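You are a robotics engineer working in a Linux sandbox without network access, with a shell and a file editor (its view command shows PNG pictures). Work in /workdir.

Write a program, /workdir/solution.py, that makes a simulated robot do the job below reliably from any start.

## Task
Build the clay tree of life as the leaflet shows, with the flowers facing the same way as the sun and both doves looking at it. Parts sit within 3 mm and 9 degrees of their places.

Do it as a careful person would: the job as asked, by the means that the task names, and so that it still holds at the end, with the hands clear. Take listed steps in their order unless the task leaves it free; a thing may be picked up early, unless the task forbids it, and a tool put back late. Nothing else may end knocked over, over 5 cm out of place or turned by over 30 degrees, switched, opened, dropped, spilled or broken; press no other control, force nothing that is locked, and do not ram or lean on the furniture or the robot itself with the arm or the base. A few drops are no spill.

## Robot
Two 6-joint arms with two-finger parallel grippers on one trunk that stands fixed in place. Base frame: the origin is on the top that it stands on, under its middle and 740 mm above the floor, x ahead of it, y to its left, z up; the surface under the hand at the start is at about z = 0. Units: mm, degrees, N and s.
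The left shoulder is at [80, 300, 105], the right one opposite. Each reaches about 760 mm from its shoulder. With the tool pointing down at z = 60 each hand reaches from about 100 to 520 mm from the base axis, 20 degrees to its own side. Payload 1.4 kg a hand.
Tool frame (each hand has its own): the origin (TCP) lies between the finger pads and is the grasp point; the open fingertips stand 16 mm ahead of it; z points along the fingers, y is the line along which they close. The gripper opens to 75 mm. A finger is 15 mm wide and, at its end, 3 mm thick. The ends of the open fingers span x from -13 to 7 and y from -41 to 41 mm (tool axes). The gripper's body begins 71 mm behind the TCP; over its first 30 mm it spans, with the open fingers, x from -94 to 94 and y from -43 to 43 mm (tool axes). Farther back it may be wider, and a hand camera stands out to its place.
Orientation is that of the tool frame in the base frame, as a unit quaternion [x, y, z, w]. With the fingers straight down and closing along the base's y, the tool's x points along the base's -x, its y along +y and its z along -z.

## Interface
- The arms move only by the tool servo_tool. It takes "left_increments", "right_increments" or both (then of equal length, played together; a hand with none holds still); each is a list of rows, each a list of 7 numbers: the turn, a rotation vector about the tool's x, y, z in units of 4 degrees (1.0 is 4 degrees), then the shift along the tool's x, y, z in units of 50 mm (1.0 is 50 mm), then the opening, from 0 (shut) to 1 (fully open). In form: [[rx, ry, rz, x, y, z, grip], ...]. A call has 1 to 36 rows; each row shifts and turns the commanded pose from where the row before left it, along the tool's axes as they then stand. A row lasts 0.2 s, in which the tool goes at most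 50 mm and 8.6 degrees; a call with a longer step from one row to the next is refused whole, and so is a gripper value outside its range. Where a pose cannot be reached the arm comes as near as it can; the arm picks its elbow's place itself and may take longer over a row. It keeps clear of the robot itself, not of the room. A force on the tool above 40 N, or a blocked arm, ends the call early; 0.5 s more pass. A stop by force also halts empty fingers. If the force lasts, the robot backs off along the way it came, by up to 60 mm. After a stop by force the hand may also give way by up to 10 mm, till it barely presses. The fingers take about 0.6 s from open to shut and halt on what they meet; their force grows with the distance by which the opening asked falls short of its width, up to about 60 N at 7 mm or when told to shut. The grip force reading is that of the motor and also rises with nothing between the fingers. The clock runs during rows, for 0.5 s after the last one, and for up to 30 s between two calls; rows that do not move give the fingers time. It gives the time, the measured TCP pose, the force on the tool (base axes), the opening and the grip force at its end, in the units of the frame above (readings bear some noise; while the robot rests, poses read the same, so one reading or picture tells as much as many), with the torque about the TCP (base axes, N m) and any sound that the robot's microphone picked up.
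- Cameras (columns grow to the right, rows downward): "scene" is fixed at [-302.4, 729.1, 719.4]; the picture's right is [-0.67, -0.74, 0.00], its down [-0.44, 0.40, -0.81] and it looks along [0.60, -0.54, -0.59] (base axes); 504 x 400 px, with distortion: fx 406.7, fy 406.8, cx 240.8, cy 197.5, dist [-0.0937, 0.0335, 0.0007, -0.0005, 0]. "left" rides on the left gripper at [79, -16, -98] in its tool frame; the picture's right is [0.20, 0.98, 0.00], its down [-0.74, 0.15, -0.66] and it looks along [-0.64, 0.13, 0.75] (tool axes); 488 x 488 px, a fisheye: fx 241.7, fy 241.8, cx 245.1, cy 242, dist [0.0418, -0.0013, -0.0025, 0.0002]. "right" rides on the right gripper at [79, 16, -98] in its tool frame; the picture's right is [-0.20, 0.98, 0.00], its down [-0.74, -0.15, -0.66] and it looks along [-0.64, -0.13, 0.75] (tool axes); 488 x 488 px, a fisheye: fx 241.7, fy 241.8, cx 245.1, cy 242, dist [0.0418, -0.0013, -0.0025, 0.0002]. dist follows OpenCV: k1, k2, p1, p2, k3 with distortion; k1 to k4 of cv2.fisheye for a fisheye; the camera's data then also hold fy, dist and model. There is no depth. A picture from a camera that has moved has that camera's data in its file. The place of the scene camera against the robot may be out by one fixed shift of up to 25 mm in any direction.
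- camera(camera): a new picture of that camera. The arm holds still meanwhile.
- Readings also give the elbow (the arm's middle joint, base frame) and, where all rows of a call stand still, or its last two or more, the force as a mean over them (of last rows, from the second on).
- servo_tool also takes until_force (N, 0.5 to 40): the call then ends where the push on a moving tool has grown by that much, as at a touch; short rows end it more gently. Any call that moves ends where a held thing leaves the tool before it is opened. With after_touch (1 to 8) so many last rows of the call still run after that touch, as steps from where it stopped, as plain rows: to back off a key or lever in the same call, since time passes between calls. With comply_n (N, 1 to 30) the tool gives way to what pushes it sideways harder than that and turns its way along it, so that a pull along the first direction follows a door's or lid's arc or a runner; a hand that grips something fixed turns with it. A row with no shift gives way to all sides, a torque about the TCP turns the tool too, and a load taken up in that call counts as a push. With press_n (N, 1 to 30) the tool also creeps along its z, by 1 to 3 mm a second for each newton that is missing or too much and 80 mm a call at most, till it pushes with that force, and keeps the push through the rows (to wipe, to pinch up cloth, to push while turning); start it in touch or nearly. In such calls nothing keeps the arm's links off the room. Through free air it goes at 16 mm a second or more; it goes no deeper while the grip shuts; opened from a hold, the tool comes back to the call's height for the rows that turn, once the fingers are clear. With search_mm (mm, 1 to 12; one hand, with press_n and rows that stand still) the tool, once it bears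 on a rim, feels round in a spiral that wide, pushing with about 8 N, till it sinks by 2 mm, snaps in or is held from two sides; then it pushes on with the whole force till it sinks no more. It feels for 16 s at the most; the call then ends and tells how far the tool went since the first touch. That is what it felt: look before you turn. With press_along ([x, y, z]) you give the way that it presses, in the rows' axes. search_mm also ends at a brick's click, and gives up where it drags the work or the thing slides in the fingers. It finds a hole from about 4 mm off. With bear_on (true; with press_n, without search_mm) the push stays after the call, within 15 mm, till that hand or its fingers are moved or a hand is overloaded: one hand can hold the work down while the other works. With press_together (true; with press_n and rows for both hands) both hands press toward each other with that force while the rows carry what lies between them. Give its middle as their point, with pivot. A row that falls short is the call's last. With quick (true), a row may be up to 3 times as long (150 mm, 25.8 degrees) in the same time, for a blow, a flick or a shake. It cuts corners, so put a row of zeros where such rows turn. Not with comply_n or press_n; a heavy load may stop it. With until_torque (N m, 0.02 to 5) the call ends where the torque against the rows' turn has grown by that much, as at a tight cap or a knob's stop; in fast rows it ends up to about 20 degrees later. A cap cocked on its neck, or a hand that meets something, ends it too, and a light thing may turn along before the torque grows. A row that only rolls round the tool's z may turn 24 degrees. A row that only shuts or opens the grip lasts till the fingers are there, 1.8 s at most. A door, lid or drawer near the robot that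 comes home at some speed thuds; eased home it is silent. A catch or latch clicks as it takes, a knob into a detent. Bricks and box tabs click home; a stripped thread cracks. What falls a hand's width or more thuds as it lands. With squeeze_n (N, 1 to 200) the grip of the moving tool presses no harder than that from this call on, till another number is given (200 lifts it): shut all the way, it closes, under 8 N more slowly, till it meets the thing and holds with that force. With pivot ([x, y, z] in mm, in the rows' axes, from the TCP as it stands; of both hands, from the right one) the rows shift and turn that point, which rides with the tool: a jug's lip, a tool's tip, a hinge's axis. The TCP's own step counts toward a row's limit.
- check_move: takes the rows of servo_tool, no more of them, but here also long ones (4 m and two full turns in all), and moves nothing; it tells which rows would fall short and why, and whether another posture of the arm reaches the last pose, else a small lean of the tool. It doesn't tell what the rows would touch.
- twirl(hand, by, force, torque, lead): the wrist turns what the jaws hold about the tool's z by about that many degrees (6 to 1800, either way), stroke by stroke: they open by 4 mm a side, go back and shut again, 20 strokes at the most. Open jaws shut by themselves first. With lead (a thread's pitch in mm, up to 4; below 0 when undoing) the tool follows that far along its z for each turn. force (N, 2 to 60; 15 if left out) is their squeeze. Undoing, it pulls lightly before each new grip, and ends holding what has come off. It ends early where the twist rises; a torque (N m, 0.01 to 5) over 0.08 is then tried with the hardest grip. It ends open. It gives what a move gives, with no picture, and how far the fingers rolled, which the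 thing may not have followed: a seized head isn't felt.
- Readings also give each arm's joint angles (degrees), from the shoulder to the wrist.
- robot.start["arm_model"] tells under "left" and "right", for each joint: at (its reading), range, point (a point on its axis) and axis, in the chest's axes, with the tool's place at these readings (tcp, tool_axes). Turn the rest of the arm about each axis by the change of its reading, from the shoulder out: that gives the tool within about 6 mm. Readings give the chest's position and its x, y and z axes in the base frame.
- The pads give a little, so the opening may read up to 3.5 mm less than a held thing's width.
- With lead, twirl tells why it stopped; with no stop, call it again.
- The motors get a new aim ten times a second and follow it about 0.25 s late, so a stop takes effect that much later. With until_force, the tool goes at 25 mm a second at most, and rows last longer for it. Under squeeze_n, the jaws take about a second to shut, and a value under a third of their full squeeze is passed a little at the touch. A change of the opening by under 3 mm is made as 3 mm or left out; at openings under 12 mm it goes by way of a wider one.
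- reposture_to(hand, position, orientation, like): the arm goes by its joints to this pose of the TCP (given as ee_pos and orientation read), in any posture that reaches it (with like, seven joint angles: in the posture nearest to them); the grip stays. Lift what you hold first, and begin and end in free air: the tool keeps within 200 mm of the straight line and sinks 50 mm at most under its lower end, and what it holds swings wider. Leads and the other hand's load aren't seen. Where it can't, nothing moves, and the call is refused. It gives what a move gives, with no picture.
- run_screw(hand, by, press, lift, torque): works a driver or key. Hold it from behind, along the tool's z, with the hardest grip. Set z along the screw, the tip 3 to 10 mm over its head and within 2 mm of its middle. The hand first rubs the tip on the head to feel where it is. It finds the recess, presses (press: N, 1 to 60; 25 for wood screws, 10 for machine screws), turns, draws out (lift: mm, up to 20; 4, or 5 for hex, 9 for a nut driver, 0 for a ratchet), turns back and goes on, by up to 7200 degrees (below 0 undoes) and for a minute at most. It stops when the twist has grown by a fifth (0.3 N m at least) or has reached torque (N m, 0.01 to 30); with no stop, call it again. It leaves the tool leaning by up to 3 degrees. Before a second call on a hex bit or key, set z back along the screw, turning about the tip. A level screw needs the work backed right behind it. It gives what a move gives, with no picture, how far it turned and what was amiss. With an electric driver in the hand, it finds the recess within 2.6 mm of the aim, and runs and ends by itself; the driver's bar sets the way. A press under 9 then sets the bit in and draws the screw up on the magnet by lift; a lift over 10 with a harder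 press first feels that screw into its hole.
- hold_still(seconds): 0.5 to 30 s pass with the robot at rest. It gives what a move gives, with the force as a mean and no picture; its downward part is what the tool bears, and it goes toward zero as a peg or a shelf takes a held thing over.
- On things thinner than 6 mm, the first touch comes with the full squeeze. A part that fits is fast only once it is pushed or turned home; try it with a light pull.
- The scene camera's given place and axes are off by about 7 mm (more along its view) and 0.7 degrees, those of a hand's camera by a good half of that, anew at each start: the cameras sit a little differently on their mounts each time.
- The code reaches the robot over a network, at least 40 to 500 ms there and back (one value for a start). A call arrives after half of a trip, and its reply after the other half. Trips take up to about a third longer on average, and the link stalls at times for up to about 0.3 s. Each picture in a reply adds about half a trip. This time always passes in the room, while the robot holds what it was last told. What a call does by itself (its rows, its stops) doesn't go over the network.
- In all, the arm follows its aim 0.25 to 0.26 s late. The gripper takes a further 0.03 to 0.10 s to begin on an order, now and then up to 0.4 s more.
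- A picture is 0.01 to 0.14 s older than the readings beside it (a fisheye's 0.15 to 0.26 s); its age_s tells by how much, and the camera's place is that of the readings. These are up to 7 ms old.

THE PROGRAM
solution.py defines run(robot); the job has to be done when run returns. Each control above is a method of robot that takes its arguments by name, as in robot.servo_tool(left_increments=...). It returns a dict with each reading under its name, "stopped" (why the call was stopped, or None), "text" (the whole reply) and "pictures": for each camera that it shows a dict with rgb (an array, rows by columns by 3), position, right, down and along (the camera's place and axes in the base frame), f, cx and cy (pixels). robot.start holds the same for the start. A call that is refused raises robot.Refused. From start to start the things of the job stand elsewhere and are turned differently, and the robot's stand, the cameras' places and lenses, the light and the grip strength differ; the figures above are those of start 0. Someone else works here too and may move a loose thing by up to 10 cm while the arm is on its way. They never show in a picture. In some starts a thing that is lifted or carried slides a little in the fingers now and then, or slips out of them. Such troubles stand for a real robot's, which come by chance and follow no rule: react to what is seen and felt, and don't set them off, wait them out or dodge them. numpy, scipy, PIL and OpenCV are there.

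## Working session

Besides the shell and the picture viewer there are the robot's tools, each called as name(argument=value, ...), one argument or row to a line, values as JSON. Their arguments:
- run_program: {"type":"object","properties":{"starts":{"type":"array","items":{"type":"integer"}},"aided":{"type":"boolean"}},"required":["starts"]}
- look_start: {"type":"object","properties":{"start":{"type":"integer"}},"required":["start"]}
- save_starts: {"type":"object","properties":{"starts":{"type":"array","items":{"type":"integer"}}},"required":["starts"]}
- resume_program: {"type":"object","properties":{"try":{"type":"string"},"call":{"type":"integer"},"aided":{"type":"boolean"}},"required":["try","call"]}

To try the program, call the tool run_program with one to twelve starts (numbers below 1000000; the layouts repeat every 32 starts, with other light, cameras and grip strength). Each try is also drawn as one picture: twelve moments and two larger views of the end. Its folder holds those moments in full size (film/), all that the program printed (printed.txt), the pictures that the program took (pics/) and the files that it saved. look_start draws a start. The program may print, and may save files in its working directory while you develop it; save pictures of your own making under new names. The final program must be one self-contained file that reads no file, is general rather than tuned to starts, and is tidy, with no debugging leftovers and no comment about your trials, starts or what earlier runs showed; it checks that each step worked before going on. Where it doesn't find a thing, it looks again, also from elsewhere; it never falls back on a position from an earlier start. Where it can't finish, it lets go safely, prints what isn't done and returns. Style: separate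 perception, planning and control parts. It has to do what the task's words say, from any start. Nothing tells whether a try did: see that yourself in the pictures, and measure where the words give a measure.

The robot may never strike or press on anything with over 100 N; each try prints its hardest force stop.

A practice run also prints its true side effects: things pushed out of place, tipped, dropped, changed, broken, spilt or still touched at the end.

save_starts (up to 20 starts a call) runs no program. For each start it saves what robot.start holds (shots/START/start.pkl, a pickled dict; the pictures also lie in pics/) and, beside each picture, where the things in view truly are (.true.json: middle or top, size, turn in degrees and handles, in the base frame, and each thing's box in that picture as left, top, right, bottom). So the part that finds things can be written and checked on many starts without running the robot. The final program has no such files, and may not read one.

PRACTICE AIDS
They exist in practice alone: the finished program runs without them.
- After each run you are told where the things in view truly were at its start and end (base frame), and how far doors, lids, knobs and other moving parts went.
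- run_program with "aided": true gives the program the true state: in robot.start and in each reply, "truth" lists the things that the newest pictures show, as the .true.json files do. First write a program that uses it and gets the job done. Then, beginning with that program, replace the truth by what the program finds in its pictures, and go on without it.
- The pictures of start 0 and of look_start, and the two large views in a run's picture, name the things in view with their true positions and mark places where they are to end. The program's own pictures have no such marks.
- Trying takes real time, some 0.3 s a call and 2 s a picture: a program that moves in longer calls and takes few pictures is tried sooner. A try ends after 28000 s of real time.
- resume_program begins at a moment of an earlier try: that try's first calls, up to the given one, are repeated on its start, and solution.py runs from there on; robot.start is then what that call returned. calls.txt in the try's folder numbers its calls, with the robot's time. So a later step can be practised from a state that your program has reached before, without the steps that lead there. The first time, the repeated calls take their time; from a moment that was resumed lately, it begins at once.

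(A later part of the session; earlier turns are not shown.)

View /workdir/tmp/o.png

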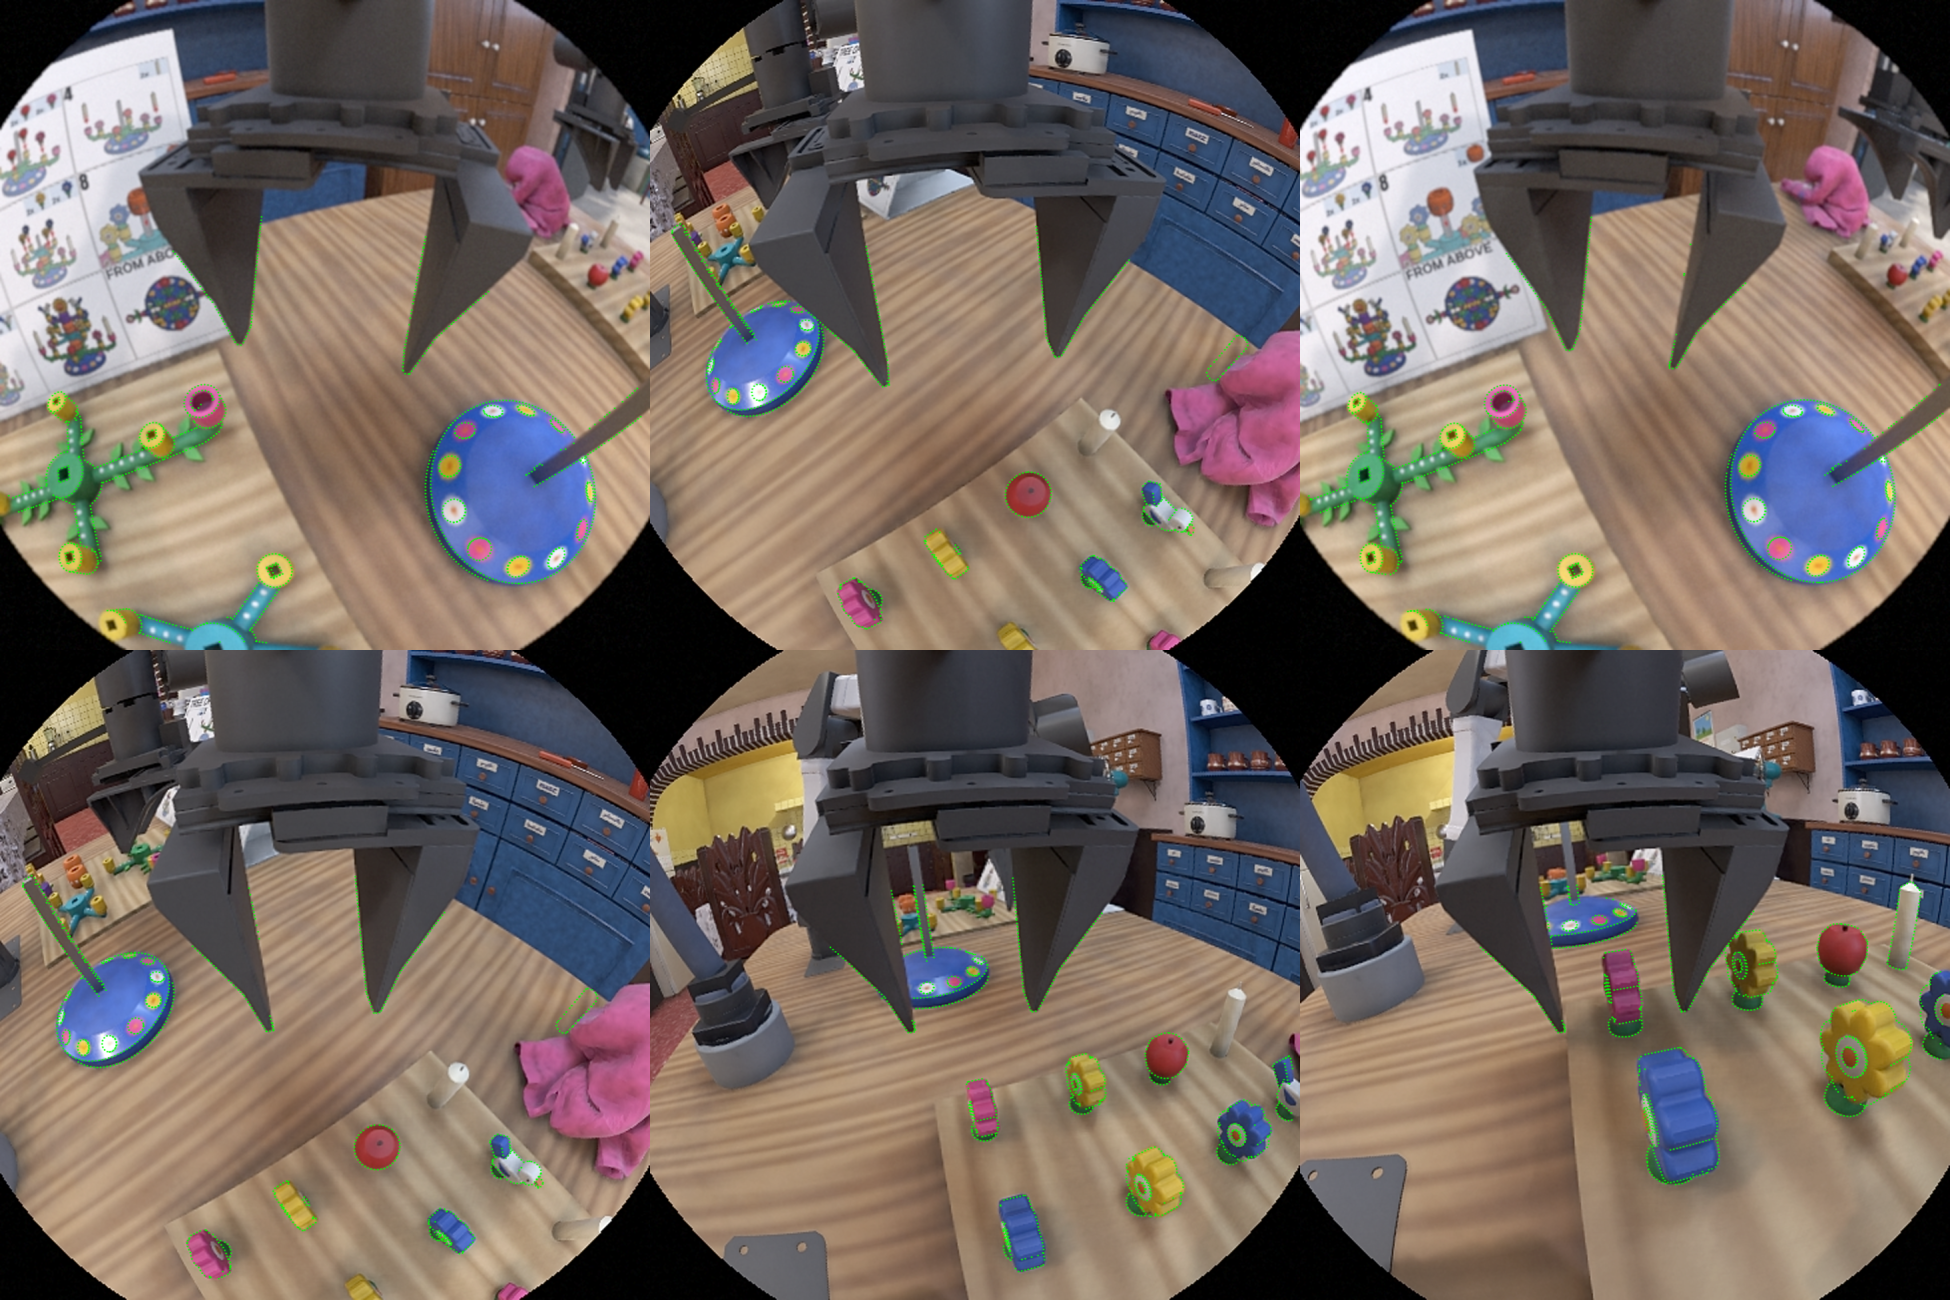

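```bash
cd /workdir; ls; wc -l src/*.py tmp/*.py; cat src/a_base.py
```

```text
kin0.py
lib0.py
pics
runs
shots
solution.py
src
start0
tmp
   210 src/a_base.py
   187 src/b_shapes.py
   317 src/c_see.py
   383 src/d_belief.py
     6 tmp/a.py
    14 tmp/b1.py
    10 tmp/b2.py
    13 tmp/b3.py
    84 tmp/ba.py
    13 tmp/cam.py
    11 tmp/crop.py
    15 tmp/dev.py
     7 tmp/e1.py
    28 tmp/e2.py
    23 tmp/e3.py
    18 tmp/f1.py
    57 tmp/f2.py
    12 tmp/h1.py
    41 tmp/lib1.py
    16 tmp/m.py
    12 tmp/mont.py
   190 tmp/old_a_base.py
   254 tmp/old_c_see.py
    14 tmp/p1.py
    21 tmp/rect.py
    52 tmp/shapes.py
    28 tmp/sol_peg.py
    29 tmp/sol_push.py
    14 tmp/sol_step.py
    15 tmp/t1.py
    20 tmp/view.py
    10 tmp/z.py
  2124 total
"""Builds the clay tree of life with two arms.

Parts of the program:
  geometry    poses and the shapes of the parts and of the gripper
  perception  fits those shapes to the pictures of the hand cameras
  planning    arm kinematics, clearances, grips, viewpoints and paths
  control     arm motion, picking, inserting and the leaflet's steps

Poses are 4 x 4 matrices in mm. A part's own frame has z up, its origin under
its hub or collar, and its front toward -x.
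"""
import copy
from collections import namedtuple
from functools import lru_cache
from itertools import product

import cv2
import numpy as np
from scipy.spatial import cKDTree
from scipy.spatial.transform import Rotation


# ======================================================================
# Geometry
# ======================================================================

def rotation(vector):
    return cv2.Rodrigues(np.asarray(vector, float))[0]


def rotvec(matrix):
    return Rotation.from_matrix(matrix[:3, :3]).as_rotvec()


def pose(position=(0, 0, 0), axes=None):
    out = np.eye(4)
    out[:3, 3] = position
    if axes is not None:
        out[:3, :3] = axes
    return out


def shift(x=0.0, y=0.0, z=0.0):
    return pose((x, y, z))


def turn(x=0.0, y=0.0, z=0.0):
    """A turn given as a rotation vector in degrees."""
    return pose(axes=rotation(np.radians([x, y, z])))


def inverse(a):
    return pose(-a[:3, :3].T @ a[:3, 3], a[:3, :3].T)


def transform(a, points):
    return np.asarray(points) @ a[:3, :3].T + a[:3, 3]


def nudge(a, twist):
    """Shifts (mm) and turns (radians) a pose along its own axes."""
    return a @ pose(twist[:3], rotation(twist[3:]))


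def twist_between(a, b):
    step = inverse(a) @ b
    return np.r_[step[:3, 3], rotvec(step)]


def gap_between(a, b):
    """Distance in mm and angle in degrees between two poses."""
    twist = twist_between(a, b)
    return np.linalg.norm(twist[:3]), np.degrees(np.linalg.norm(twist[3:]))


def blend(a, b, share):
    return nudge(a, share * twist_between(a, b))


def adjoint(a):
    """Carries a twist from a frame to the one in which that frame's pose is given."""
    out = np.kron(np.eye(2), a[:3, :3])
    out[:3, 3:] = np.cross(a[:3, 3], a[:3, :3].T).T
    return out


def spread(mm, degrees):
    """The covariance of a twist, from its deviations along and about the axes."""
    return np.diag(np.r_[np.broadcast_to(mm, 3), np.radians(np.broadcast_to(degrees, 3))] ** 2)


def heading(a):
    return np.degrees(np.arctan2(a[1, 0] - a[0, 1], a[0, 0] + a[1, 1]))


def lean(a):
    return np.degrees(np.arccos(np.clip(a[2, 2], -1, 1)))


def wrap(angle, period=360.0):
    return (angle + period / 2) % period - period / 2


def unit(vector):
    vector = np.asarray(vector, float)
    return vector / (np.linalg.norm(vector, axis=-1, keepdims=True) + 1e-12)


def tool_down(yaw=0.0, pitch=0.0, roll=0.0):
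    """Fingers down; pitch swings them away from the camera, roll to its left."""
    return turn(z=yaw) @ turn(x=roll) @ turn(y=-pitch) @ np.diag([-1.0, 1, -1, 1])


(WOOD, GREY, BLUE, GREEN, TEAL, PURPLE, ORANGE, YELLOW, PINK, RED, WHITE, WAX,
 STEEL, HOLE, VAGUE) = range(15)


class Mesh:
    """Closed skins of quads, each skin stretched over a stack of rings."""

    def __init__(self, skins):
        points, quads, paint, edges, sides = [], [], [], [], []
        first_point = first_quad = 0
        for rings, colours in skins:
            rings = np.array(rings, float)
            count, size = rings.shape[:2]
            node = first_point + np.arange(count * size).reshape(count, size)
            face = first_quad + np.arange((count - 1) * size).reshape(count - 1, size)
            after = np.roll(node, -1, 1)
            corners = np.stack([node[:-1], after[:-1], after[1:], node[1:]], -1).reshape(-1, 4)
            flat = rings.reshape(-1, 3)
            local = flat[corners - first_point] - flat.mean(0)
            outward = np.cross(local[:, 2] - local[:, 0], local[:, 3] - local[:, 1])
            if np.sum(outward * local.mean(1)) < 0:
                corners = corners[:, ::-1]
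            points.append(flat)
            quads.append(corners)
            paint.append(np.repeat(np.broadcast_to(colours, count - 1), size))
            edges += [np.c_[node[:-1].ravel(), node[1:].ravel()],
                      np.c_[node[1:-1].ravel(), after[1:-1].ravel()]]
            sides += [np.c_[face.ravel(), np.roll(face, 1, 1).ravel()],
                      np.c_[face[:-1].ravel(), face[1:].ravel()]]
            first_point += count * size
            first_quad += (count - 1) * size
        self.points, self.quads = np.vstack(points), np.vstack(quads)
        self.paint = np.concatenate(paint)
        self.edges, self.sides = np.vstack(edges), np.vstack(sides)
        corners = self.points[self.quads]
        normals = np.cross(corners[:, 2] - corners[:, 0], corners[:, 3] - corners[:, 1])
        self.areas = np.linalg.norm(normals, axis=1) / 2
        self.normals, self.middles = unit(normals), corners.mean(1)
        one, two = self.sides.T
        self.marked = ((self.paint[one] != self.paint[two])
                       | (np.sum(self.normals[one] * self.normals[two], 1) < 0.5))

    def sample(self, count, weights):
        """Random surface points and the quads that they lie on."""
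        rng = np.random.default_rng(0)
        quads = rng.choice(len(self.quads), count, p=weights / weights.sum())
        a, b, c, d = self.points[self.quads[quads]].transpose(1, 0, 2)
        u, v = rng.random((2, count, 1))
        return (a + u * (b - a)) * (1 - v) + (d + u * (c - d)) * v, quads

    def cloud(self, spacing):
        """Points spread evenly over the surface."""
        points = np.vstack([self.points, self.sample(int(6 * self.areas.sum() / spacing ** 2), self.areas)[0]])
        return points[np.unique(np.round(points / spacing), axis=0, return_index=True)[1]]


def lathe(profile, colours, at=np.eye(4), size=24):
    """A skin about z from (radius, z) rings; a negative radius is a square's half width."""
    angle = np.linspace(0, 2 * np.pi, size, endpoint=False) + np.pi / 4
    circle = np.c_[np.cos(angle), np.sin(angle)]
    square = circle / np.abs(circle).max(1, keepdims=True)
    rings = [np.c_[circle * r if r >= 0 else square * -r, np.full(size, z)] for r, z in profile]
    return transform(at, rings), colours


def slab(outline, thickness, colour, bevel=0.8):
    """A bevelled skin with a star-shaped (y, z) outline."""
    outline = np.asarray(outline, float)
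    middle = outline.mean(0)
    inset = outline - bevel * unit(outline - middle)
    half = thickness / 2
    layers = [(-half, outline * 0 + middle), (-half, inset), (bevel - half, outline),
              (half - bevel, outline), (half, inset), (half, outline * 0 + middle)]
    return [np.c_[np.full(len(ring), x), ring] for x, ring in layers], colour


def branch(path, radius, colour, at):
    """A round skin along a path of (y, z) points."""
    path = np.c_[np.zeros(len(path)), path]
    across = np.cross(unit(np.gradient(path, axis=0)), [1.0, 0, 0])
    angle = np.linspace(0, 2 * np.pi, 12, endpoint=False)[:, None]
    rings = [p + radius * (np.cos(angle) * [1, 0, 0] + np.sin(angle) * a)
             for p, a in zip(path, across)]
    return transform(at, [rings[0] * 0 + path[0], *rings, rings[0] * 0 + path[-1]]), colour


def rosette(petals, reach, petal_radius, height, phase, size):
    """The outline of a ring of round petals."""
    angle = np.linspace(0, 2 * np.pi, size, endpoint=False)
    off = wrap(angle, 2 * np.pi / petals)
    radius = reach * np.cos(off) + np.sqrt(np.maximum(petal_radius ** 2 - (reach * np.sin(off)) ** 2, 0))
    angle = angle + np.radians(phase)
    return np.c_[radius * np.sin(angle), height + radius * np.cos(angle)]


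def spot(radius, colour, at):
    return lathe([(0, -0.4), (radius, -0.4), (radius, 0.15), (0, 0.15)], colour, at, 16)
```

```bash
cd /workdir; cat src/b_shapes.py
```

```text
FOOT_TOP, POST_TOP, HUB, BEAD, SUN, SLAB, PEG = 30.0, 170.0, 26.0, 32.0, 52.2, 10.8, 14.0
SOCKET_TOP, CUP_TOP, CUP_FLOOR = 32.3, 48.0, 34.0
LONG_ARM, SHORT_ARM, CUP_ARM, TEAL_ARM, CROWN_ARM = 80.1, 62.1, 123.2, (31.1, 52.1), 54.2


def socket(x, y):
    return lathe([(0, 11.2), (7.3, 11.2), (9.4, 14), (9.4, SOCKET_TOP), (-3.3, SOCKET_TOP), (-3.3, 17), (0, 17)],
                 [YELLOW] * 4 + [HOLE] * 2, shift(x, y))


def hub(colour):
    return lathe([(-5.3, 0), (17.8, 0), (17.8, HUB), (-5.3, HUB), (-5.3, 0)], [colour] * 3 + [HOLE], size=32)


def twig(x, y, colour):
    reach = np.hypot(x, y)
    path = [(15, 6.5), (reach / 2, 6.5), (reach - 10, 6.5), (reach - 3.5, 5.5), (reach, 15)]
    return branch(path, 6.2, colour, turn(z=np.degrees(np.arctan2(-x, y))))


def face(radius, colour, thickness, height):
    return spot(radius, colour, shift(-thickness / 2, 0, height) @ turn(y=-90))


def foot_skins():
    dots = [spot(7.8, (WHITE, YELLOW, PINK)[k % 3], turn(z=-15 - 30 * k) @ shift(60.95, 0, 19.6) @ turn(y=28.6))
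            for k in range(12)]
    shaft = [(-5.0, z) for z in np.linspace(FOOT_TOP - 0.5, POST_TOP - 1.5, 10)]
    return [lathe([(0, 0), (72, 0), (72, 13.5), (49.3, 25.9), (18, FOOT_TOP), (0, FOOT_TOP)], BLUE, size=48),
            lathe([(0, FOOT_TOP - 0.5), *shaft, (-3.9, POST_TOP), (0, POST_TOP)], STEEL, size=4), *dots]


def green_skins():
    skins = [hub(GREEN)]
    path = [(y, 6.4) for y in (15, 35, 55, 75, 95, 108)] + [(120.5, 12.5), (123.2, 17.8), (123.2, 33)]
    cup = [(0, 31.5), (7, 31.5), (12, 32), (12, CUP_TOP), (7.5, CUP_TOP), (7.5, CUP_FLOOR), (0, CUP_FLOOR)]
    for k in (1, -1):
        skins += [socket(0, k * LONG_ARM), socket(k * SHORT_ARM, 0), twig(k * SHORT_ARM, 0, GREEN),
                  lathe(cup, PINK, shift(0, k * CUP_ARM)), branch(path, 6.2, GREEN, turn(z=90 - 90 * k))]
    return skins


def teal_skins():
    ends = [(a * TEAL_ARM[0], b * TEAL_ARM[1]) for a in (1, -1) for b in (1, -1)]
    return [hub(TEAL)] + [socket(*end) for end in ends] + [twig(*end, TEAL) for end in ends]


def crown_skins():
    cap = lathe([(0, 24), (-5.3, 24), (-5.3, 0), (18, 0), (18, HUB), (0, HUB)], [HOLE] * 2 + [PURPLE] * 3, size=32)
    sun = [slab(rosette(12, 21.15, 3.9, SUN, 0, 72), SLAB, YELLOW), face(12.8, ORANGE, SLAB, SUN)]
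    ends = (CROWN_ARM, -CROWN_ARM)
    return [cap] + sun + [socket(0, y) for y in ends] + [twig(0, y, PURPLE) for y in ends]


def bead_skins():
    return [lathe([(7.8, 0), (16.1, 0), (19.3, 6), (19.7, 16), (19.3, 26), (16.1, BEAD), (7.8, BEAD), (7.8, 0)],
                  [ORANGE] * 6 + [HOLE], size=32)]


def collar():
    return lathe([(0, 0), (7.5, 0), (7.5, 2.9), (5.2, 6.8), (0, 6.8)], GREEN)


def flower_skins(colour):
    return [collar(), slab(rosette(8, 9.7, 5.95, 20.9, 0, 64), SLAB, colour),
            face(6.35, WHITE, SLAB + 0.8, 20.9), face(3.2, ORANGE, SLAB + 2, 20.9)]


def apple_skins():
    return [collar(), lathe([(0, 7.6), (9.25, 7.6), (12, 10.3), (14.5, 18.1), (13.55, 26), (8.9, 31.3), (0, 30.3)], RED)]


def dove_skins():
    angle = np.linspace(0, 2 * np.pi, 16, endpoint=False)
    body = [(-9.6, 6.4), (-13.6, 12.1), (-14.7, 22.6), (0.9, 22), (11.6, 21.8), (10.9, 9.4), (8.4, 6.7)]
    return [collar(), slab(body, SLAB, WHITE),
            slab(np.c_[6.6 * np.cos(angle) - 11.1, 6.6 * np.sin(angle) + 26.9], SLAB, WHITE),
            slab([(7, 21.2), (18, 33.5), (24.2, 24.2), (12.5, 13.8)], 8.2, BLUE),
            slab([(-17.3, 30), (-24, 26.9), (-18.7, 25.7)], 5, ORANGE, 0.2)]


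def candle_skins(lowest):
    return [lathe([(0, lowest), *[(7, z) for z in np.linspace(lowest, 67.9, 6)], (0, 73.3)], WAX)]


def peg():
    return lathe([(0, -PEG), (-3, -PEG), (-3, 0.5), (0, 0.5)], STEEL, size=4)


def block(x, y, z, colour):
    ring = np.array([(x[0], y[0]), (x[1], y[0]), (x[1], y[1]), (x[0], y[1])], float)
    middle = ring * 0 + ring.mean(0)
    layers = [(middle, z[0]), (ring, z[0]), (ring, z[1]), (middle, z[1])]
    return [np.c_[flat, np.full(4, height)] for flat, height in layers], colour


def finger_skins(width):
    """Both fingers in the tool's frame; only their lower halves are matched to pictures."""
    skins = []
    for k in (1, -1):
        rings = [np.array([(7, k * (width / 2 + inner), z), (7, k * (width / 2 + outer), z),
                           (back, k * (width / 2 + inner + 2), z), (back, k * (width / 2 + inner), z)])
                 for z, back, outer, inner in ((16.1, -5.3, 2.8, -0.3), (-10, -26.3, 7.4, 0), (-30, -47.8, 15.4, 2.2),
                                               (-46, -75, 23, 2), (-60, -88, 24, 2))]
        fine = [a + (b - a) * share for a, b in zip(rings, rings[1:]) for share in (0.5, 1)]
        ends = [ring * 0 + ring.mean(0) for ring in (rings[0], rings[-1])]
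        skins.append(([ends[0], rings[0], *fine, ends[1]], [GREY] * 6 + [VAGUE] * 4))
    return skins


def palm_skins(width):
    reach = max(48, width / 2 + 24)
    return [block((-92, 6), (-reach, reach), (-84, -56), VAGUE),
            lathe([(0, -84), (30, -84), (30, -200), (0, -200)], VAGUE, shift(-44))]


def lens_skins(mount):
    """The hand camera and its stalk in the tool's frame."""
    cube = block((-12, 12), (-12, 12), (-24, 0), VAGUE)
    root, end = np.array([-15.0, 0, -118]), transform(mount, [0, 0, -12])
    along = unit(end - root)
    aside = unit(np.cross(along, [0, 0, 1.0]))
    stalk = lathe([(0, 0), (5, 0), (5, np.linalg.norm(end - root)), (0, np.linalg.norm(end - root))], VAGUE,
                  pose(root, np.c_[aside, np.cross(along, aside), along]), 8)
    return [(transform(mount, cube[0]), VAGUE), stalk]


Grip = namedtuple('Grip', 'point width contact yaws pitches reach')
Key = namedtuple('Key', 'paint height radius')


class Kind:
    """A kind of part.

    key       the patch of paint by which it is spotted
    rest      the height of its origin where it is laid out
    period    the turn about z that leaves it as it was; 0 if it is round
    stem      how far its peg or end sinks into its place
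    face      the height of a face that only its front has
    """

    def __init__(self, name, skins, key, rest, period, grips, stem=0.0, face=None, loose=None):
        self.name, self.key, self.rest, self.period = name, key, rest, period
        self.grips, self.stem, self.face = grips, stem, face
        self.standing, self.loose = Mesh(skins), Mesh(loose or skins)
        self.tip = self.loose.points[:, 2].min()
        self.cloud, self.sparse = self.loose.cloud(3.0), self.loose.cloud(7.0)
        self.middle = (self.standing.points.min(0) + self.standing.points.max(0)) / 2
        self.radius = np.linalg.norm(self.standing.points - self.middle, axis=1).max()


def figure(name, skins, key, period, grip, face=None):
    return Kind(name, skins, key, 22.0, period, [grip], PEG, face, skins + [peg()])


def all_kinds():
    around, across = range(-180, 180, 15), (90, -90)
    steep, slanted = range(-25, 30, 5), range(0, 55, 5)
    hub_grip = Grip((0, 0, 20), 35.6, 'line', around, steep, 9)
    flowers = [figure(name + ' flower', flower_skins(paint), Key(paint, 24, 9), 360,
                      Grip((0, 0, 23), SLAB, 'flat', across, slanted, 5), 20.9)
               for name, paint in (('pink', PINK), ('yellow', YELLOW), ('blue', BLUE))]
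    kinds = flowers + [
        figure('apple', apple_skins(), Key(RED, 20, 12), 90, Grip((0, 0, 19), 29, 'point', around, slanted, 6)),
        figure('dove', dove_skins(), Key(WHITE, 20, 8), 360, Grip((0, -1, 19), SLAB, 'flat', across, slanted, 7)),
        Kind('candle', candle_skins(17), Key(WAX, 62, 6), 5.0, 0, [Grip((0, 0, 56), 14, 'line', around, slanted, 5)],
             CUP_TOP - CUP_FLOOR, loose=candle_skins(0)),
        Kind('foot', foot_skins(), Key(BLUE, 26, 45), 0.0, 90, []),
        Kind('green bough', green_skins(), Key(GREEN, 18, 16), 9.0, 180, [hub_grip]),
        Kind('teal bough', teal_skins(), Key(TEAL, 18, 16), 9.0, 180, [hub_grip]),
        Kind('bead', bead_skins(), Key(ORANGE, 20, 17), 9.0, 0, [Grip((0, 0, 17), 39.4, 'point', around, steep, 8)]),
        Kind('crown', crown_skins(), Key(PURPLE, 16, 14), 9.0, 360,
             [Grip((0, 0, SUN + 4), SLAB, 'flat', across, slanted, 4),
              Grip((0, 0, SUN), 50, 'line', (0, 180), slanted, 4)], face=SUN)]
    return {kind.name: kind for kind in kinds}


KINDS = all_kinds()
SUPPLY = {'foot': 1, 'green bough': 1, 'teal bough': 1, 'crown': 1, 'bead': 2, 'pink flower': 2, 'yellow flower': 2,
          'blue flower': 2, 'apple': 2, 'dove': 2, 'candle': 2}


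@lru_cache(None)
def hand_mesh(width):
    return Mesh(finger_skins(width) + palm_skins(width))
```

```bash
cd /workdir; cat src/c_see.py
```

```text
# ======================================================================
# Perception
# ======================================================================

PAINTS = {
    WOOD: (170, 135, 105), GREY: (55, 52, 54), BLUE: (48, 72, 148), GREEN: (42, 88, 54),
    TEAL: (38, 98, 112), PURPLE: (66, 43, 96), ORANGE: (150, 78, 42), YELLOW: (165, 132, 42),
    PINK: (148, 49, 86), RED: (137, 40, 41), WHITE: (160, 154, 156), WAX: (148, 130, 107),
    STEEL: (80, 70, 68), HOLE: (40, 30, 18), VAGUE: (100, 100, 100)}
GAMMA = 2.2


def tone(rgb):
    """Log brightness and two log colour differences."""
    r, g, b = np.moveaxis(np.log(np.asarray(rgb, np.float32) + 14), -1, 0)
    return np.stack([(r + g + b) / 3, (r - g) * 0.707, (r + g - 2 * b) * 0.408], -1)


TONES = tone([PAINTS[k] for k in range(len(PAINTS))])


def likeness(seen, paint):
    """How well tones match a paint, from 0 to 1; shade and gloss count little."""
    want = TONES[paint]
    depth = np.linalg.norm(want[..., 1:], axis=-1)
    hue = want[..., 1:] / (depth[..., None] + 1e-6)
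    off = seen - want
    along = off[..., 1] * hue[..., 0] + off[..., 2] * hue[..., 1]
    across = off[..., 2] * hue[..., 0] - off[..., 1] * hue[..., 1]
    misfit = ((off[..., 0] / 0.55) ** 2 + (along / (0.1 + 0.2 * depth)) ** 2
              + (across / (0.09 + 0.07 * depth)) ** 2)
    hole = np.maximum(off[..., 0], 0) ** 2 / 0.2
    return np.exp(-0.5 * np.where(np.asarray(paint) == HOLE, hole, misfit))


def camera_pose(data):
    axes = np.array([data['right'], data['down'], data['along']], float).T
    return pose(data['position'], Rotation.from_matrix(axes).as_matrix())


class Picture:
    """One fisheye picture; `pose` is the best guess at the camera's place."""

    def __init__(self, data, cast):
        self.cast = cast
        self.rgb = np.asarray(data['rgb'])[..., :3]
        self.height, self.width = self.rgb.shape[:2]
        self.focal = np.array([data['f'], data['fy']])
        self.centre = np.array([data['cx'], data['cy']])
        self.dist = np.array(data['dist'], float)
        self.pose = camera_pose(data)
        self.linear = cv2.GaussianBlur((self.rgb.astype(np.float32) / 255) ** GAMMA, (0, 0), 0.6)
        self.tones = tone(255 * self.linear ** (1 / GAMMA)) - cast
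        self._maps = {}

    def pixels(self, points):
        """Projects points given in the camera's frame."""
        radius = np.hypot(points[..., 0], points[..., 1]) + 1e-9
        angle, k = np.arctan2(radius, points[..., 2]), self.dist
        s = np.minimum(angle * angle, 2.5)
        bent = angle * (1 + s * (k[0] + s * (k[1] + s * (k[2] + s * k[3]))))
        return self.centre + self.focal * points[..., :2] * (bent / radius)[..., None]

    def project(self, points):
        return self.pixels(transform(inverse(self.pose), points))

    def inside(self, pixels, margin=3):
        x, y = pixels[..., 0], pixels[..., 1]
        within = (x > margin) & (y > margin) & (x < self.width - 1 - margin) & (y < self.height - 1 - margin)
        return within & (np.linalg.norm((pixels - self.centre) / self.focal, axis=-1) < 1.13 - margin / 240)

    def paint_map(self, paint, blur=0.0):
        if (paint, blur) not in self._maps:
            plain = self.paint_map(paint) if blur else np.sqrt(likeness(self.tones, paint), dtype=np.float32)
            self._maps[paint, blur] = cv2.GaussianBlur(plain, (0, 0), blur) if blur else plain
        return self._maps[paint, blur]

    def look_up(self, image, pixels):
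        x = np.clip(np.rint(pixels[..., 0]), 0, self.width - 1).astype(int)
        y = np.clip(np.rint(pixels[..., 1]), 0, self.height - 1).astype(int)
        return image[y, x]


Contour = namedtuple('Contour', 'points normals paint light own')


class Drawing:
    """What a picture should show of some (mesh, pose) items."""

    def __init__(self, picture, items):
        self.picture, self.items = picture, items
        to_camera = inverse(picture.pose)
        self.local, self.facing = [], []
        corners, depths, tags = [], [], []
        for index, (mesh, at) in enumerate(items):
            local = to_camera @ at
            facing = np.sum(mesh.normals * (inverse(local)[:3, 3] - mesh.middles), 1) > 0
            points = transform(local, mesh.points)
            pixels, distance = picture.pixels(points), np.linalg.norm(points, axis=1)
            quads = np.flatnonzero(facing & (points[:, 2] > 0.1 * distance)[mesh.quads].all(1))
            light = 0.62 + 0.5 * np.clip(mesh.normals[quads] @ at[2, :3], -0.3, 1)
            for half in ([0, 1, 2], [0, 2, 3]):
                nodes = mesh.quads[quads][:, half]
                corners.append(pixels[nodes])
                depths.append(distance[nodes])
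                tags.append(np.c_[np.full(len(quads), index), mesh.paint[quads], light])
            self.local.append(local)
            self.facing.append(facing)
        self.depth, face = self._rasterise(np.vstack(corners), np.vstack(depths))
        tags = np.vstack(tags + [[[-1, WOOD, 1.0]]])
        self.item, self.paint = tags[:, 0].astype(int)[face], tags[:, 1].astype(int)[face]
        self.light = tags[:, 2][face]

    def _rasterise(self, corners, depths):
        width, height = self.picture.width, self.picture.height
        low = np.maximum(np.ceil(corners.min(1)), 0).astype(int)
        high = np.minimum(np.floor(corners.max(1)), [width - 1, height - 1]).astype(int)
        size = np.maximum(high - low + 1, 0)
        u, v = corners[:, 1] - corners[:, 0], corners[:, 2] - corners[:, 0]
        area = u[:, 0] * v[:, 1] - u[:, 1] * v[:, 0]
        count = size.prod(1) * (np.abs(area) > 1e-6)
        face = np.repeat(np.arange(len(corners)), count)
        y, x = np.divmod(np.arange(len(face)) - (np.cumsum(count) - count)[face], size[face, 0])
        x, y = x + low[face, 0], y + low[face, 1]
        dx, dy = x - corners[face, 0, 0], y - corners[face, 0, 1]
        a = (dx * v[face, 1] - dy * v[face, 0]) / area[face]
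        b = (dy * u[face, 0] - dx * u[face, 1]) / area[face]
        hit = (a >= 0) & (b >= 0) & (a + b <= 1)
        face, a, b, cell = face[hit], a[hit], b[hit], (y * width + x)[hit]
        near = 1 / depths[face]
        depth = 1 / (near[:, 0] * (1 - a - b) + near[:, 1] * a + near[:, 2] * b)
        nearest = np.full(width * height, 1e5)
        np.minimum.at(nearest, cell, depth)
        owner = np.full(width * height, -1)
        front = depth <= nearest[cell]
        owner[cell[front]] = face[front]
        return nearest.reshape(height, width), owner.reshape(height, width)

    def area(self, index):
        rows, columns = np.nonzero((self.item == index) & (self.paint != VAGUE))
        return int(self.picture.inside(np.c_[columns, rows]).sum())

    def patches(self, index, count=240):
        """Seen surface points of an item, in its own frame, with their paints."""
        mesh, picture, local = self.items[index][0], self.picture, self.local[index]
        sight = inverse(local)[:3, 3] - mesh.middles
        slant = np.maximum(np.sum(mesh.normals * unit(sight), 1), 0)
        points, quads = mesh.sample(4 * count, mesh.areas * slant * (mesh.paint != VAGUE) + 1e-9)
        seen = transform(local, points)
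        pixels = picture.pixels(seen)
        keep = (picture.inside(pixels) & (picture.look_up(self.item, pixels) == index)
                & (picture.look_up(self.paint, pixels) == mesh.paint[quads])
                & (picture.look_up(self.depth, pixels) > np.linalg.norm(seen, axis=1) - 3))
        return points[keep][:count], mesh.paint[quads[keep]][:count]

    def contour(self, index, spacing=2.0):
        """Seen points on an item's outlines, creases and paint borders."""
        mesh, picture, local = self.items[index][0], self.picture, self.local[index]
        facing = self.facing[index][mesh.sides]
        chosen = np.flatnonzero((facing[:, 0] != facing[:, 1]) | (facing.all(1) & mesh.marked))
        ends = picture.pixels(transform(local, mesh.points[mesh.edges[chosen]]))
        length = np.linalg.norm(ends[:, 1] - ends[:, 0], axis=1) * picture.inside(ends, -40).all(1)
        total = np.cumsum(length)
        marks = np.arange(spacing / 2, total[-1] if len(total) else 0, spacing)
        which = np.searchsorted(total, marks)
        share = (1 - (total[which] - marks) / length[which])[:, None]
        nodes = mesh.edges[chosen[which]]
        start, end = mesh.points[nodes[:, 0]], mesh.points[nodes[:, 1]]
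        points = start + share * (end - start)
        seen = transform(local, points)
        pixels = picture.pixels(seen)
        tangent = unit(picture.pixels(transform(local, points + 0.1 * unit(end - start))) - pixels)
        normals = np.c_[-tangent[:, 1], tangent[:, 0]]
        distance = np.linalg.norm(seen, axis=1)
        flanks = np.stack([pixels - 1.5 * normals, pixels + 1.5 * normals])
        depth, paint = picture.look_up(self.depth, flanks), picture.look_up(self.paint, flanks)
        light, item = picture.look_up(self.light, flanks), picture.look_up(self.item, flanks)
        own = (item == index) & (np.abs(depth - distance) < 3 + distance / 30)
        keep = (picture.inside(pixels, 5) & own.any(0) & (depth.max(0) > distance - 0.7)
                & ((item == index) | (depth > distance - 3)).all(0) & (paint != VAGUE).all(0)
                & ((paint[0] != paint[1]) | (np.abs(light[0] - light[1]) > 0.25)))
        return Contour(points[keep], normals[keep], paint.T[keep], light.T[keep], own.T[keep])


def match_contour(picture, contour, pixels, reach):
    """Finds each contour point's edge along its normal: offsets in pixels, and weights."""
    steps = np.arange(-reach - 2.5, reach + 2.6, 0.5)
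    normals = contour.normals[:, None]
    line = pixels[:, None] + steps[None, :, None] * normals
    profile = 0
    for aside in (-0.7, 0.7):
        grid = (line + aside * normals[..., ::-1] * [-1, 1]).astype(np.float32)
        profile = profile + cv2.remap(picture.linear, grid[..., 0], grid[..., 1], cv2.INTER_CUBIC) / 2
    tones = tone(255 * np.maximum(profile, 0) ** (1 / GAMMA)) - picture.cast
    before, after = tones[:, 1:-9], tones[:, 9:-1]
    paint, own = contour.paint, contour.own
    first, second = paint[:, :1], paint[:, 1:]
    fit = [likeness(before, first), likeness(after, second)]
    swapped = [likeness(after, first), likeness(before, second)]
    score = 1.0
    for side in (0, 1):
        inner = np.sqrt(fit[side]) * (1 - 0.9 * swapped[side] / (swapped[side] + fit[side] + 1e-6) * (first != second))
        score = score * np.where(own[:, side:side + 1], inner, 0.4 + 0.6 * np.sqrt(fit[side]))
    expected = (contour.light[:, 1:] - contour.light[:, :1]) * (after[..., 0] - before[..., 0])
    score = score * np.where(first == second, 0.6 * (expected > 0), 1.0)
    slope = profile[:, 2:] - profile[:, :-2]
    grey = slope.mean(-1, keepdims=True)
    strength = np.linalg.norm(slope - 0.5 * grey, axis=-1)
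    level = np.maximum(profile[:, 1:-9] + profile[:, 9:-1], 0).mean(-1) / 2 + 0.003
    scale = 255 / GAMMA * level ** (1 / GAMMA - 1)
    left, peak, right = strength[:, 3:-5] * scale, strength[:, 4:-4] * scale, strength[:, 5:-3] * scale
    offsets = steps[5:-5]
    quality = score * peak / (peak + 6) * ((peak >= left) & (peak > right) & (peak > 2.5))
    best = np.argmax(quality * np.sqrt(peak) * np.exp(-0.5 * (offsets / (0.8 * reach)) ** 2), 1)
    row = np.arange(len(pixels))
    left, peak, right = left[row, best], peak[row, best], right[row, best]
    fine = np.clip(0.25 * (right - left) / (2 * peak - left - right + 1e-6), -0.3, 0.3)
    quality = quality[row, best]
    return offsets[best] + fine, np.minimum(quality / 0.3, 1) * (quality > 0.04)


def pixel_slopes(picture, seen, normals):
    """How fast points of the camera's frame move along their normals, per mm."""
    base = picture.pixels(seen)
    return np.stack([np.sum((picture.pixels(seen + 0.01 * axis) - base) * normals, 1) / 0.01
                     for axis in np.eye(3)], 1)


def paint_scores(picture, placings, points, paint, blur):
    """How well each point's paint shows under each placing (n x 4 x 4, into the camera's frame)."""
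    pixels = picture.pixels(points @ placings[:, :3, :3].transpose(0, 2, 1) + placings[:, None, :3, 3])
    scores = np.zeros(pixels.shape[:2])
    for colour in np.unique(paint):
        mine = paint == colour
        scores[:, mine] = picture.look_up(picture.paint_map(colour, blur), pixels[:, mine])
    return np.where(picture.inside(pixels), scores, 0.3)


Fit = namedtuple('Fit', 'local information pull edges paint')


class Sighting:
    """One item of a drawing, to be laid over its likeness in the picture."""

    def __init__(self, drawing, index):
        self.picture, self.drawn = drawing.picture, drawing.local[index]
        self.contour = drawing.contour(index)
        self.points, self.paint = drawing.patches(index)
        self.usable = len(self.contour.points) >= 16 and len(self.points) >= 20

    def slopes(self, local):
        """The contour's pixels, and how they move along their normals with a twist of the item."""
        seen = transform(local, self.contour.points)
        slopes = pixel_slopes(self.picture, seen, self.contour.normals) @ local[:3, :3]
        return self.picture.pixels(seen), np.c_[slopes, np.cross(self.contour.points, slopes)]

    def doubt(self, local, cov):
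        """The deviation of the contour in pixels."""
        slopes = self.slopes(local)[1]
        return np.sqrt(np.mean(np.sum(slopes @ cov * slopes, 1)))

    def search(self, local, cov):
        """Lines the paints up, by drawing twists from a narrowing distribution."""
        rng, root = np.random.default_rng(0), np.linalg.cholesky(cov + 1e-12 * np.eye(6))
        mean, scatter = np.zeros(6), 1.5 * np.eye(6)
        for blur in (4.0, 4.0, 2.0, 2.0, 1.0):
            draws = mean + rng.normal(size=(300, 6)) @ scatter.T
            twists = draws @ root.T
            steps = np.tile(np.eye(4), (len(draws), 1, 1))
            steps[:, :3, 3], steps[:, :3, :3] = twists[:, :3], Rotation.from_rotvec(twists[:, 3:]).as_matrix()
            score = paint_scores(self.picture, local @ steps, self.points[:120], self.paint[:120], blur).mean(1)
            best = draws[np.argsort(0.004 * np.sum(draws ** 2, 1) - score)[:24]]
            mean, scatter = best.mean(0), np.linalg.cholesky(1.3 * np.cov(best.T) + 1e-6 * np.eye(6))
        return nudge(local, root @ mean)

    def refine(self, expected, cov, start, reaches):
        """Lines the edges up. An even swelling of the outline, as blur gives it, is left out of the result."""
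        local, own = start, self.contour.own.astype(float)
        for reach in reaches:
            pixels, slopes = self.slopes(local)
            offsets, sure = match_contour(self.picture, self.contour, pixels, reach)
            rows, step = np.c_[slopes, own[:, 0] - own[:, 1]], np.zeros(7)
            back = twist_between(local, expected)
            for width in (0.5 * reach, 0.25 * reach):
                weights = sure / (1 + ((offsets - rows @ step) / width) ** 2) / 0.6 ** 2
                full, pull = rows.T @ (rows * weights[:, None]), rows.T @ (weights * offsets)
                full[6, 6] += 1 / 0.25 ** 2
                information = full[:6, :6] - np.outer(full[6, :6], full[6, :6]) / full[6, 6]
                swell, pull = pull[6], pull[:6] - full[6, :6] * pull[6] / full[6, 6]
                step[:6] = np.linalg.solve(np.eye(6) + cov @ information, cov @ pull + back)
                step[6] = (swell - full[6, :6] @ step[:6]) / full[6, 6]
            local, pull = nudge(local, step[:6]), pull - information @ step[:6]
        edges = np.mean((np.abs(offsets - rows @ step) < 0.9) * np.minimum(2 * sure, 1))
        paint = np.mean(paint_scores(self.picture, local[None], self.points, self.paint, 0.0) > 0.29)
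        return Fit(local, information, pull, edges, paint)

    def fit(self, expected, cov):
        doubt = self.doubt(expected, cov)
        if doubt > 2:
            return self.refine(expected, cov, self.search(expected, cov), (5, 4, 3, 2))
        return self.refine(expected, cov, expected, (5, 3, 2) if doubt > 0.8 else (3, 2))

    def tints(self, local):
        """How far the picture's tones lie from those of the paints."""
        seen = self.picture.look_up(self.picture.tones, self.picture.pixels(transform(local, self.points)))
        keep = (likeness(seen, self.paint) > 0.02) & ~np.isin(self.paint, (HOLE, GREY, STEEL))
        return (seen - TONES[self.paint])[keep]


def merit(fit):
    return fit.edges + fit.paint


def convincing(fit):
    return fit.edges > 0.35 and fit.paint > 0.55
```

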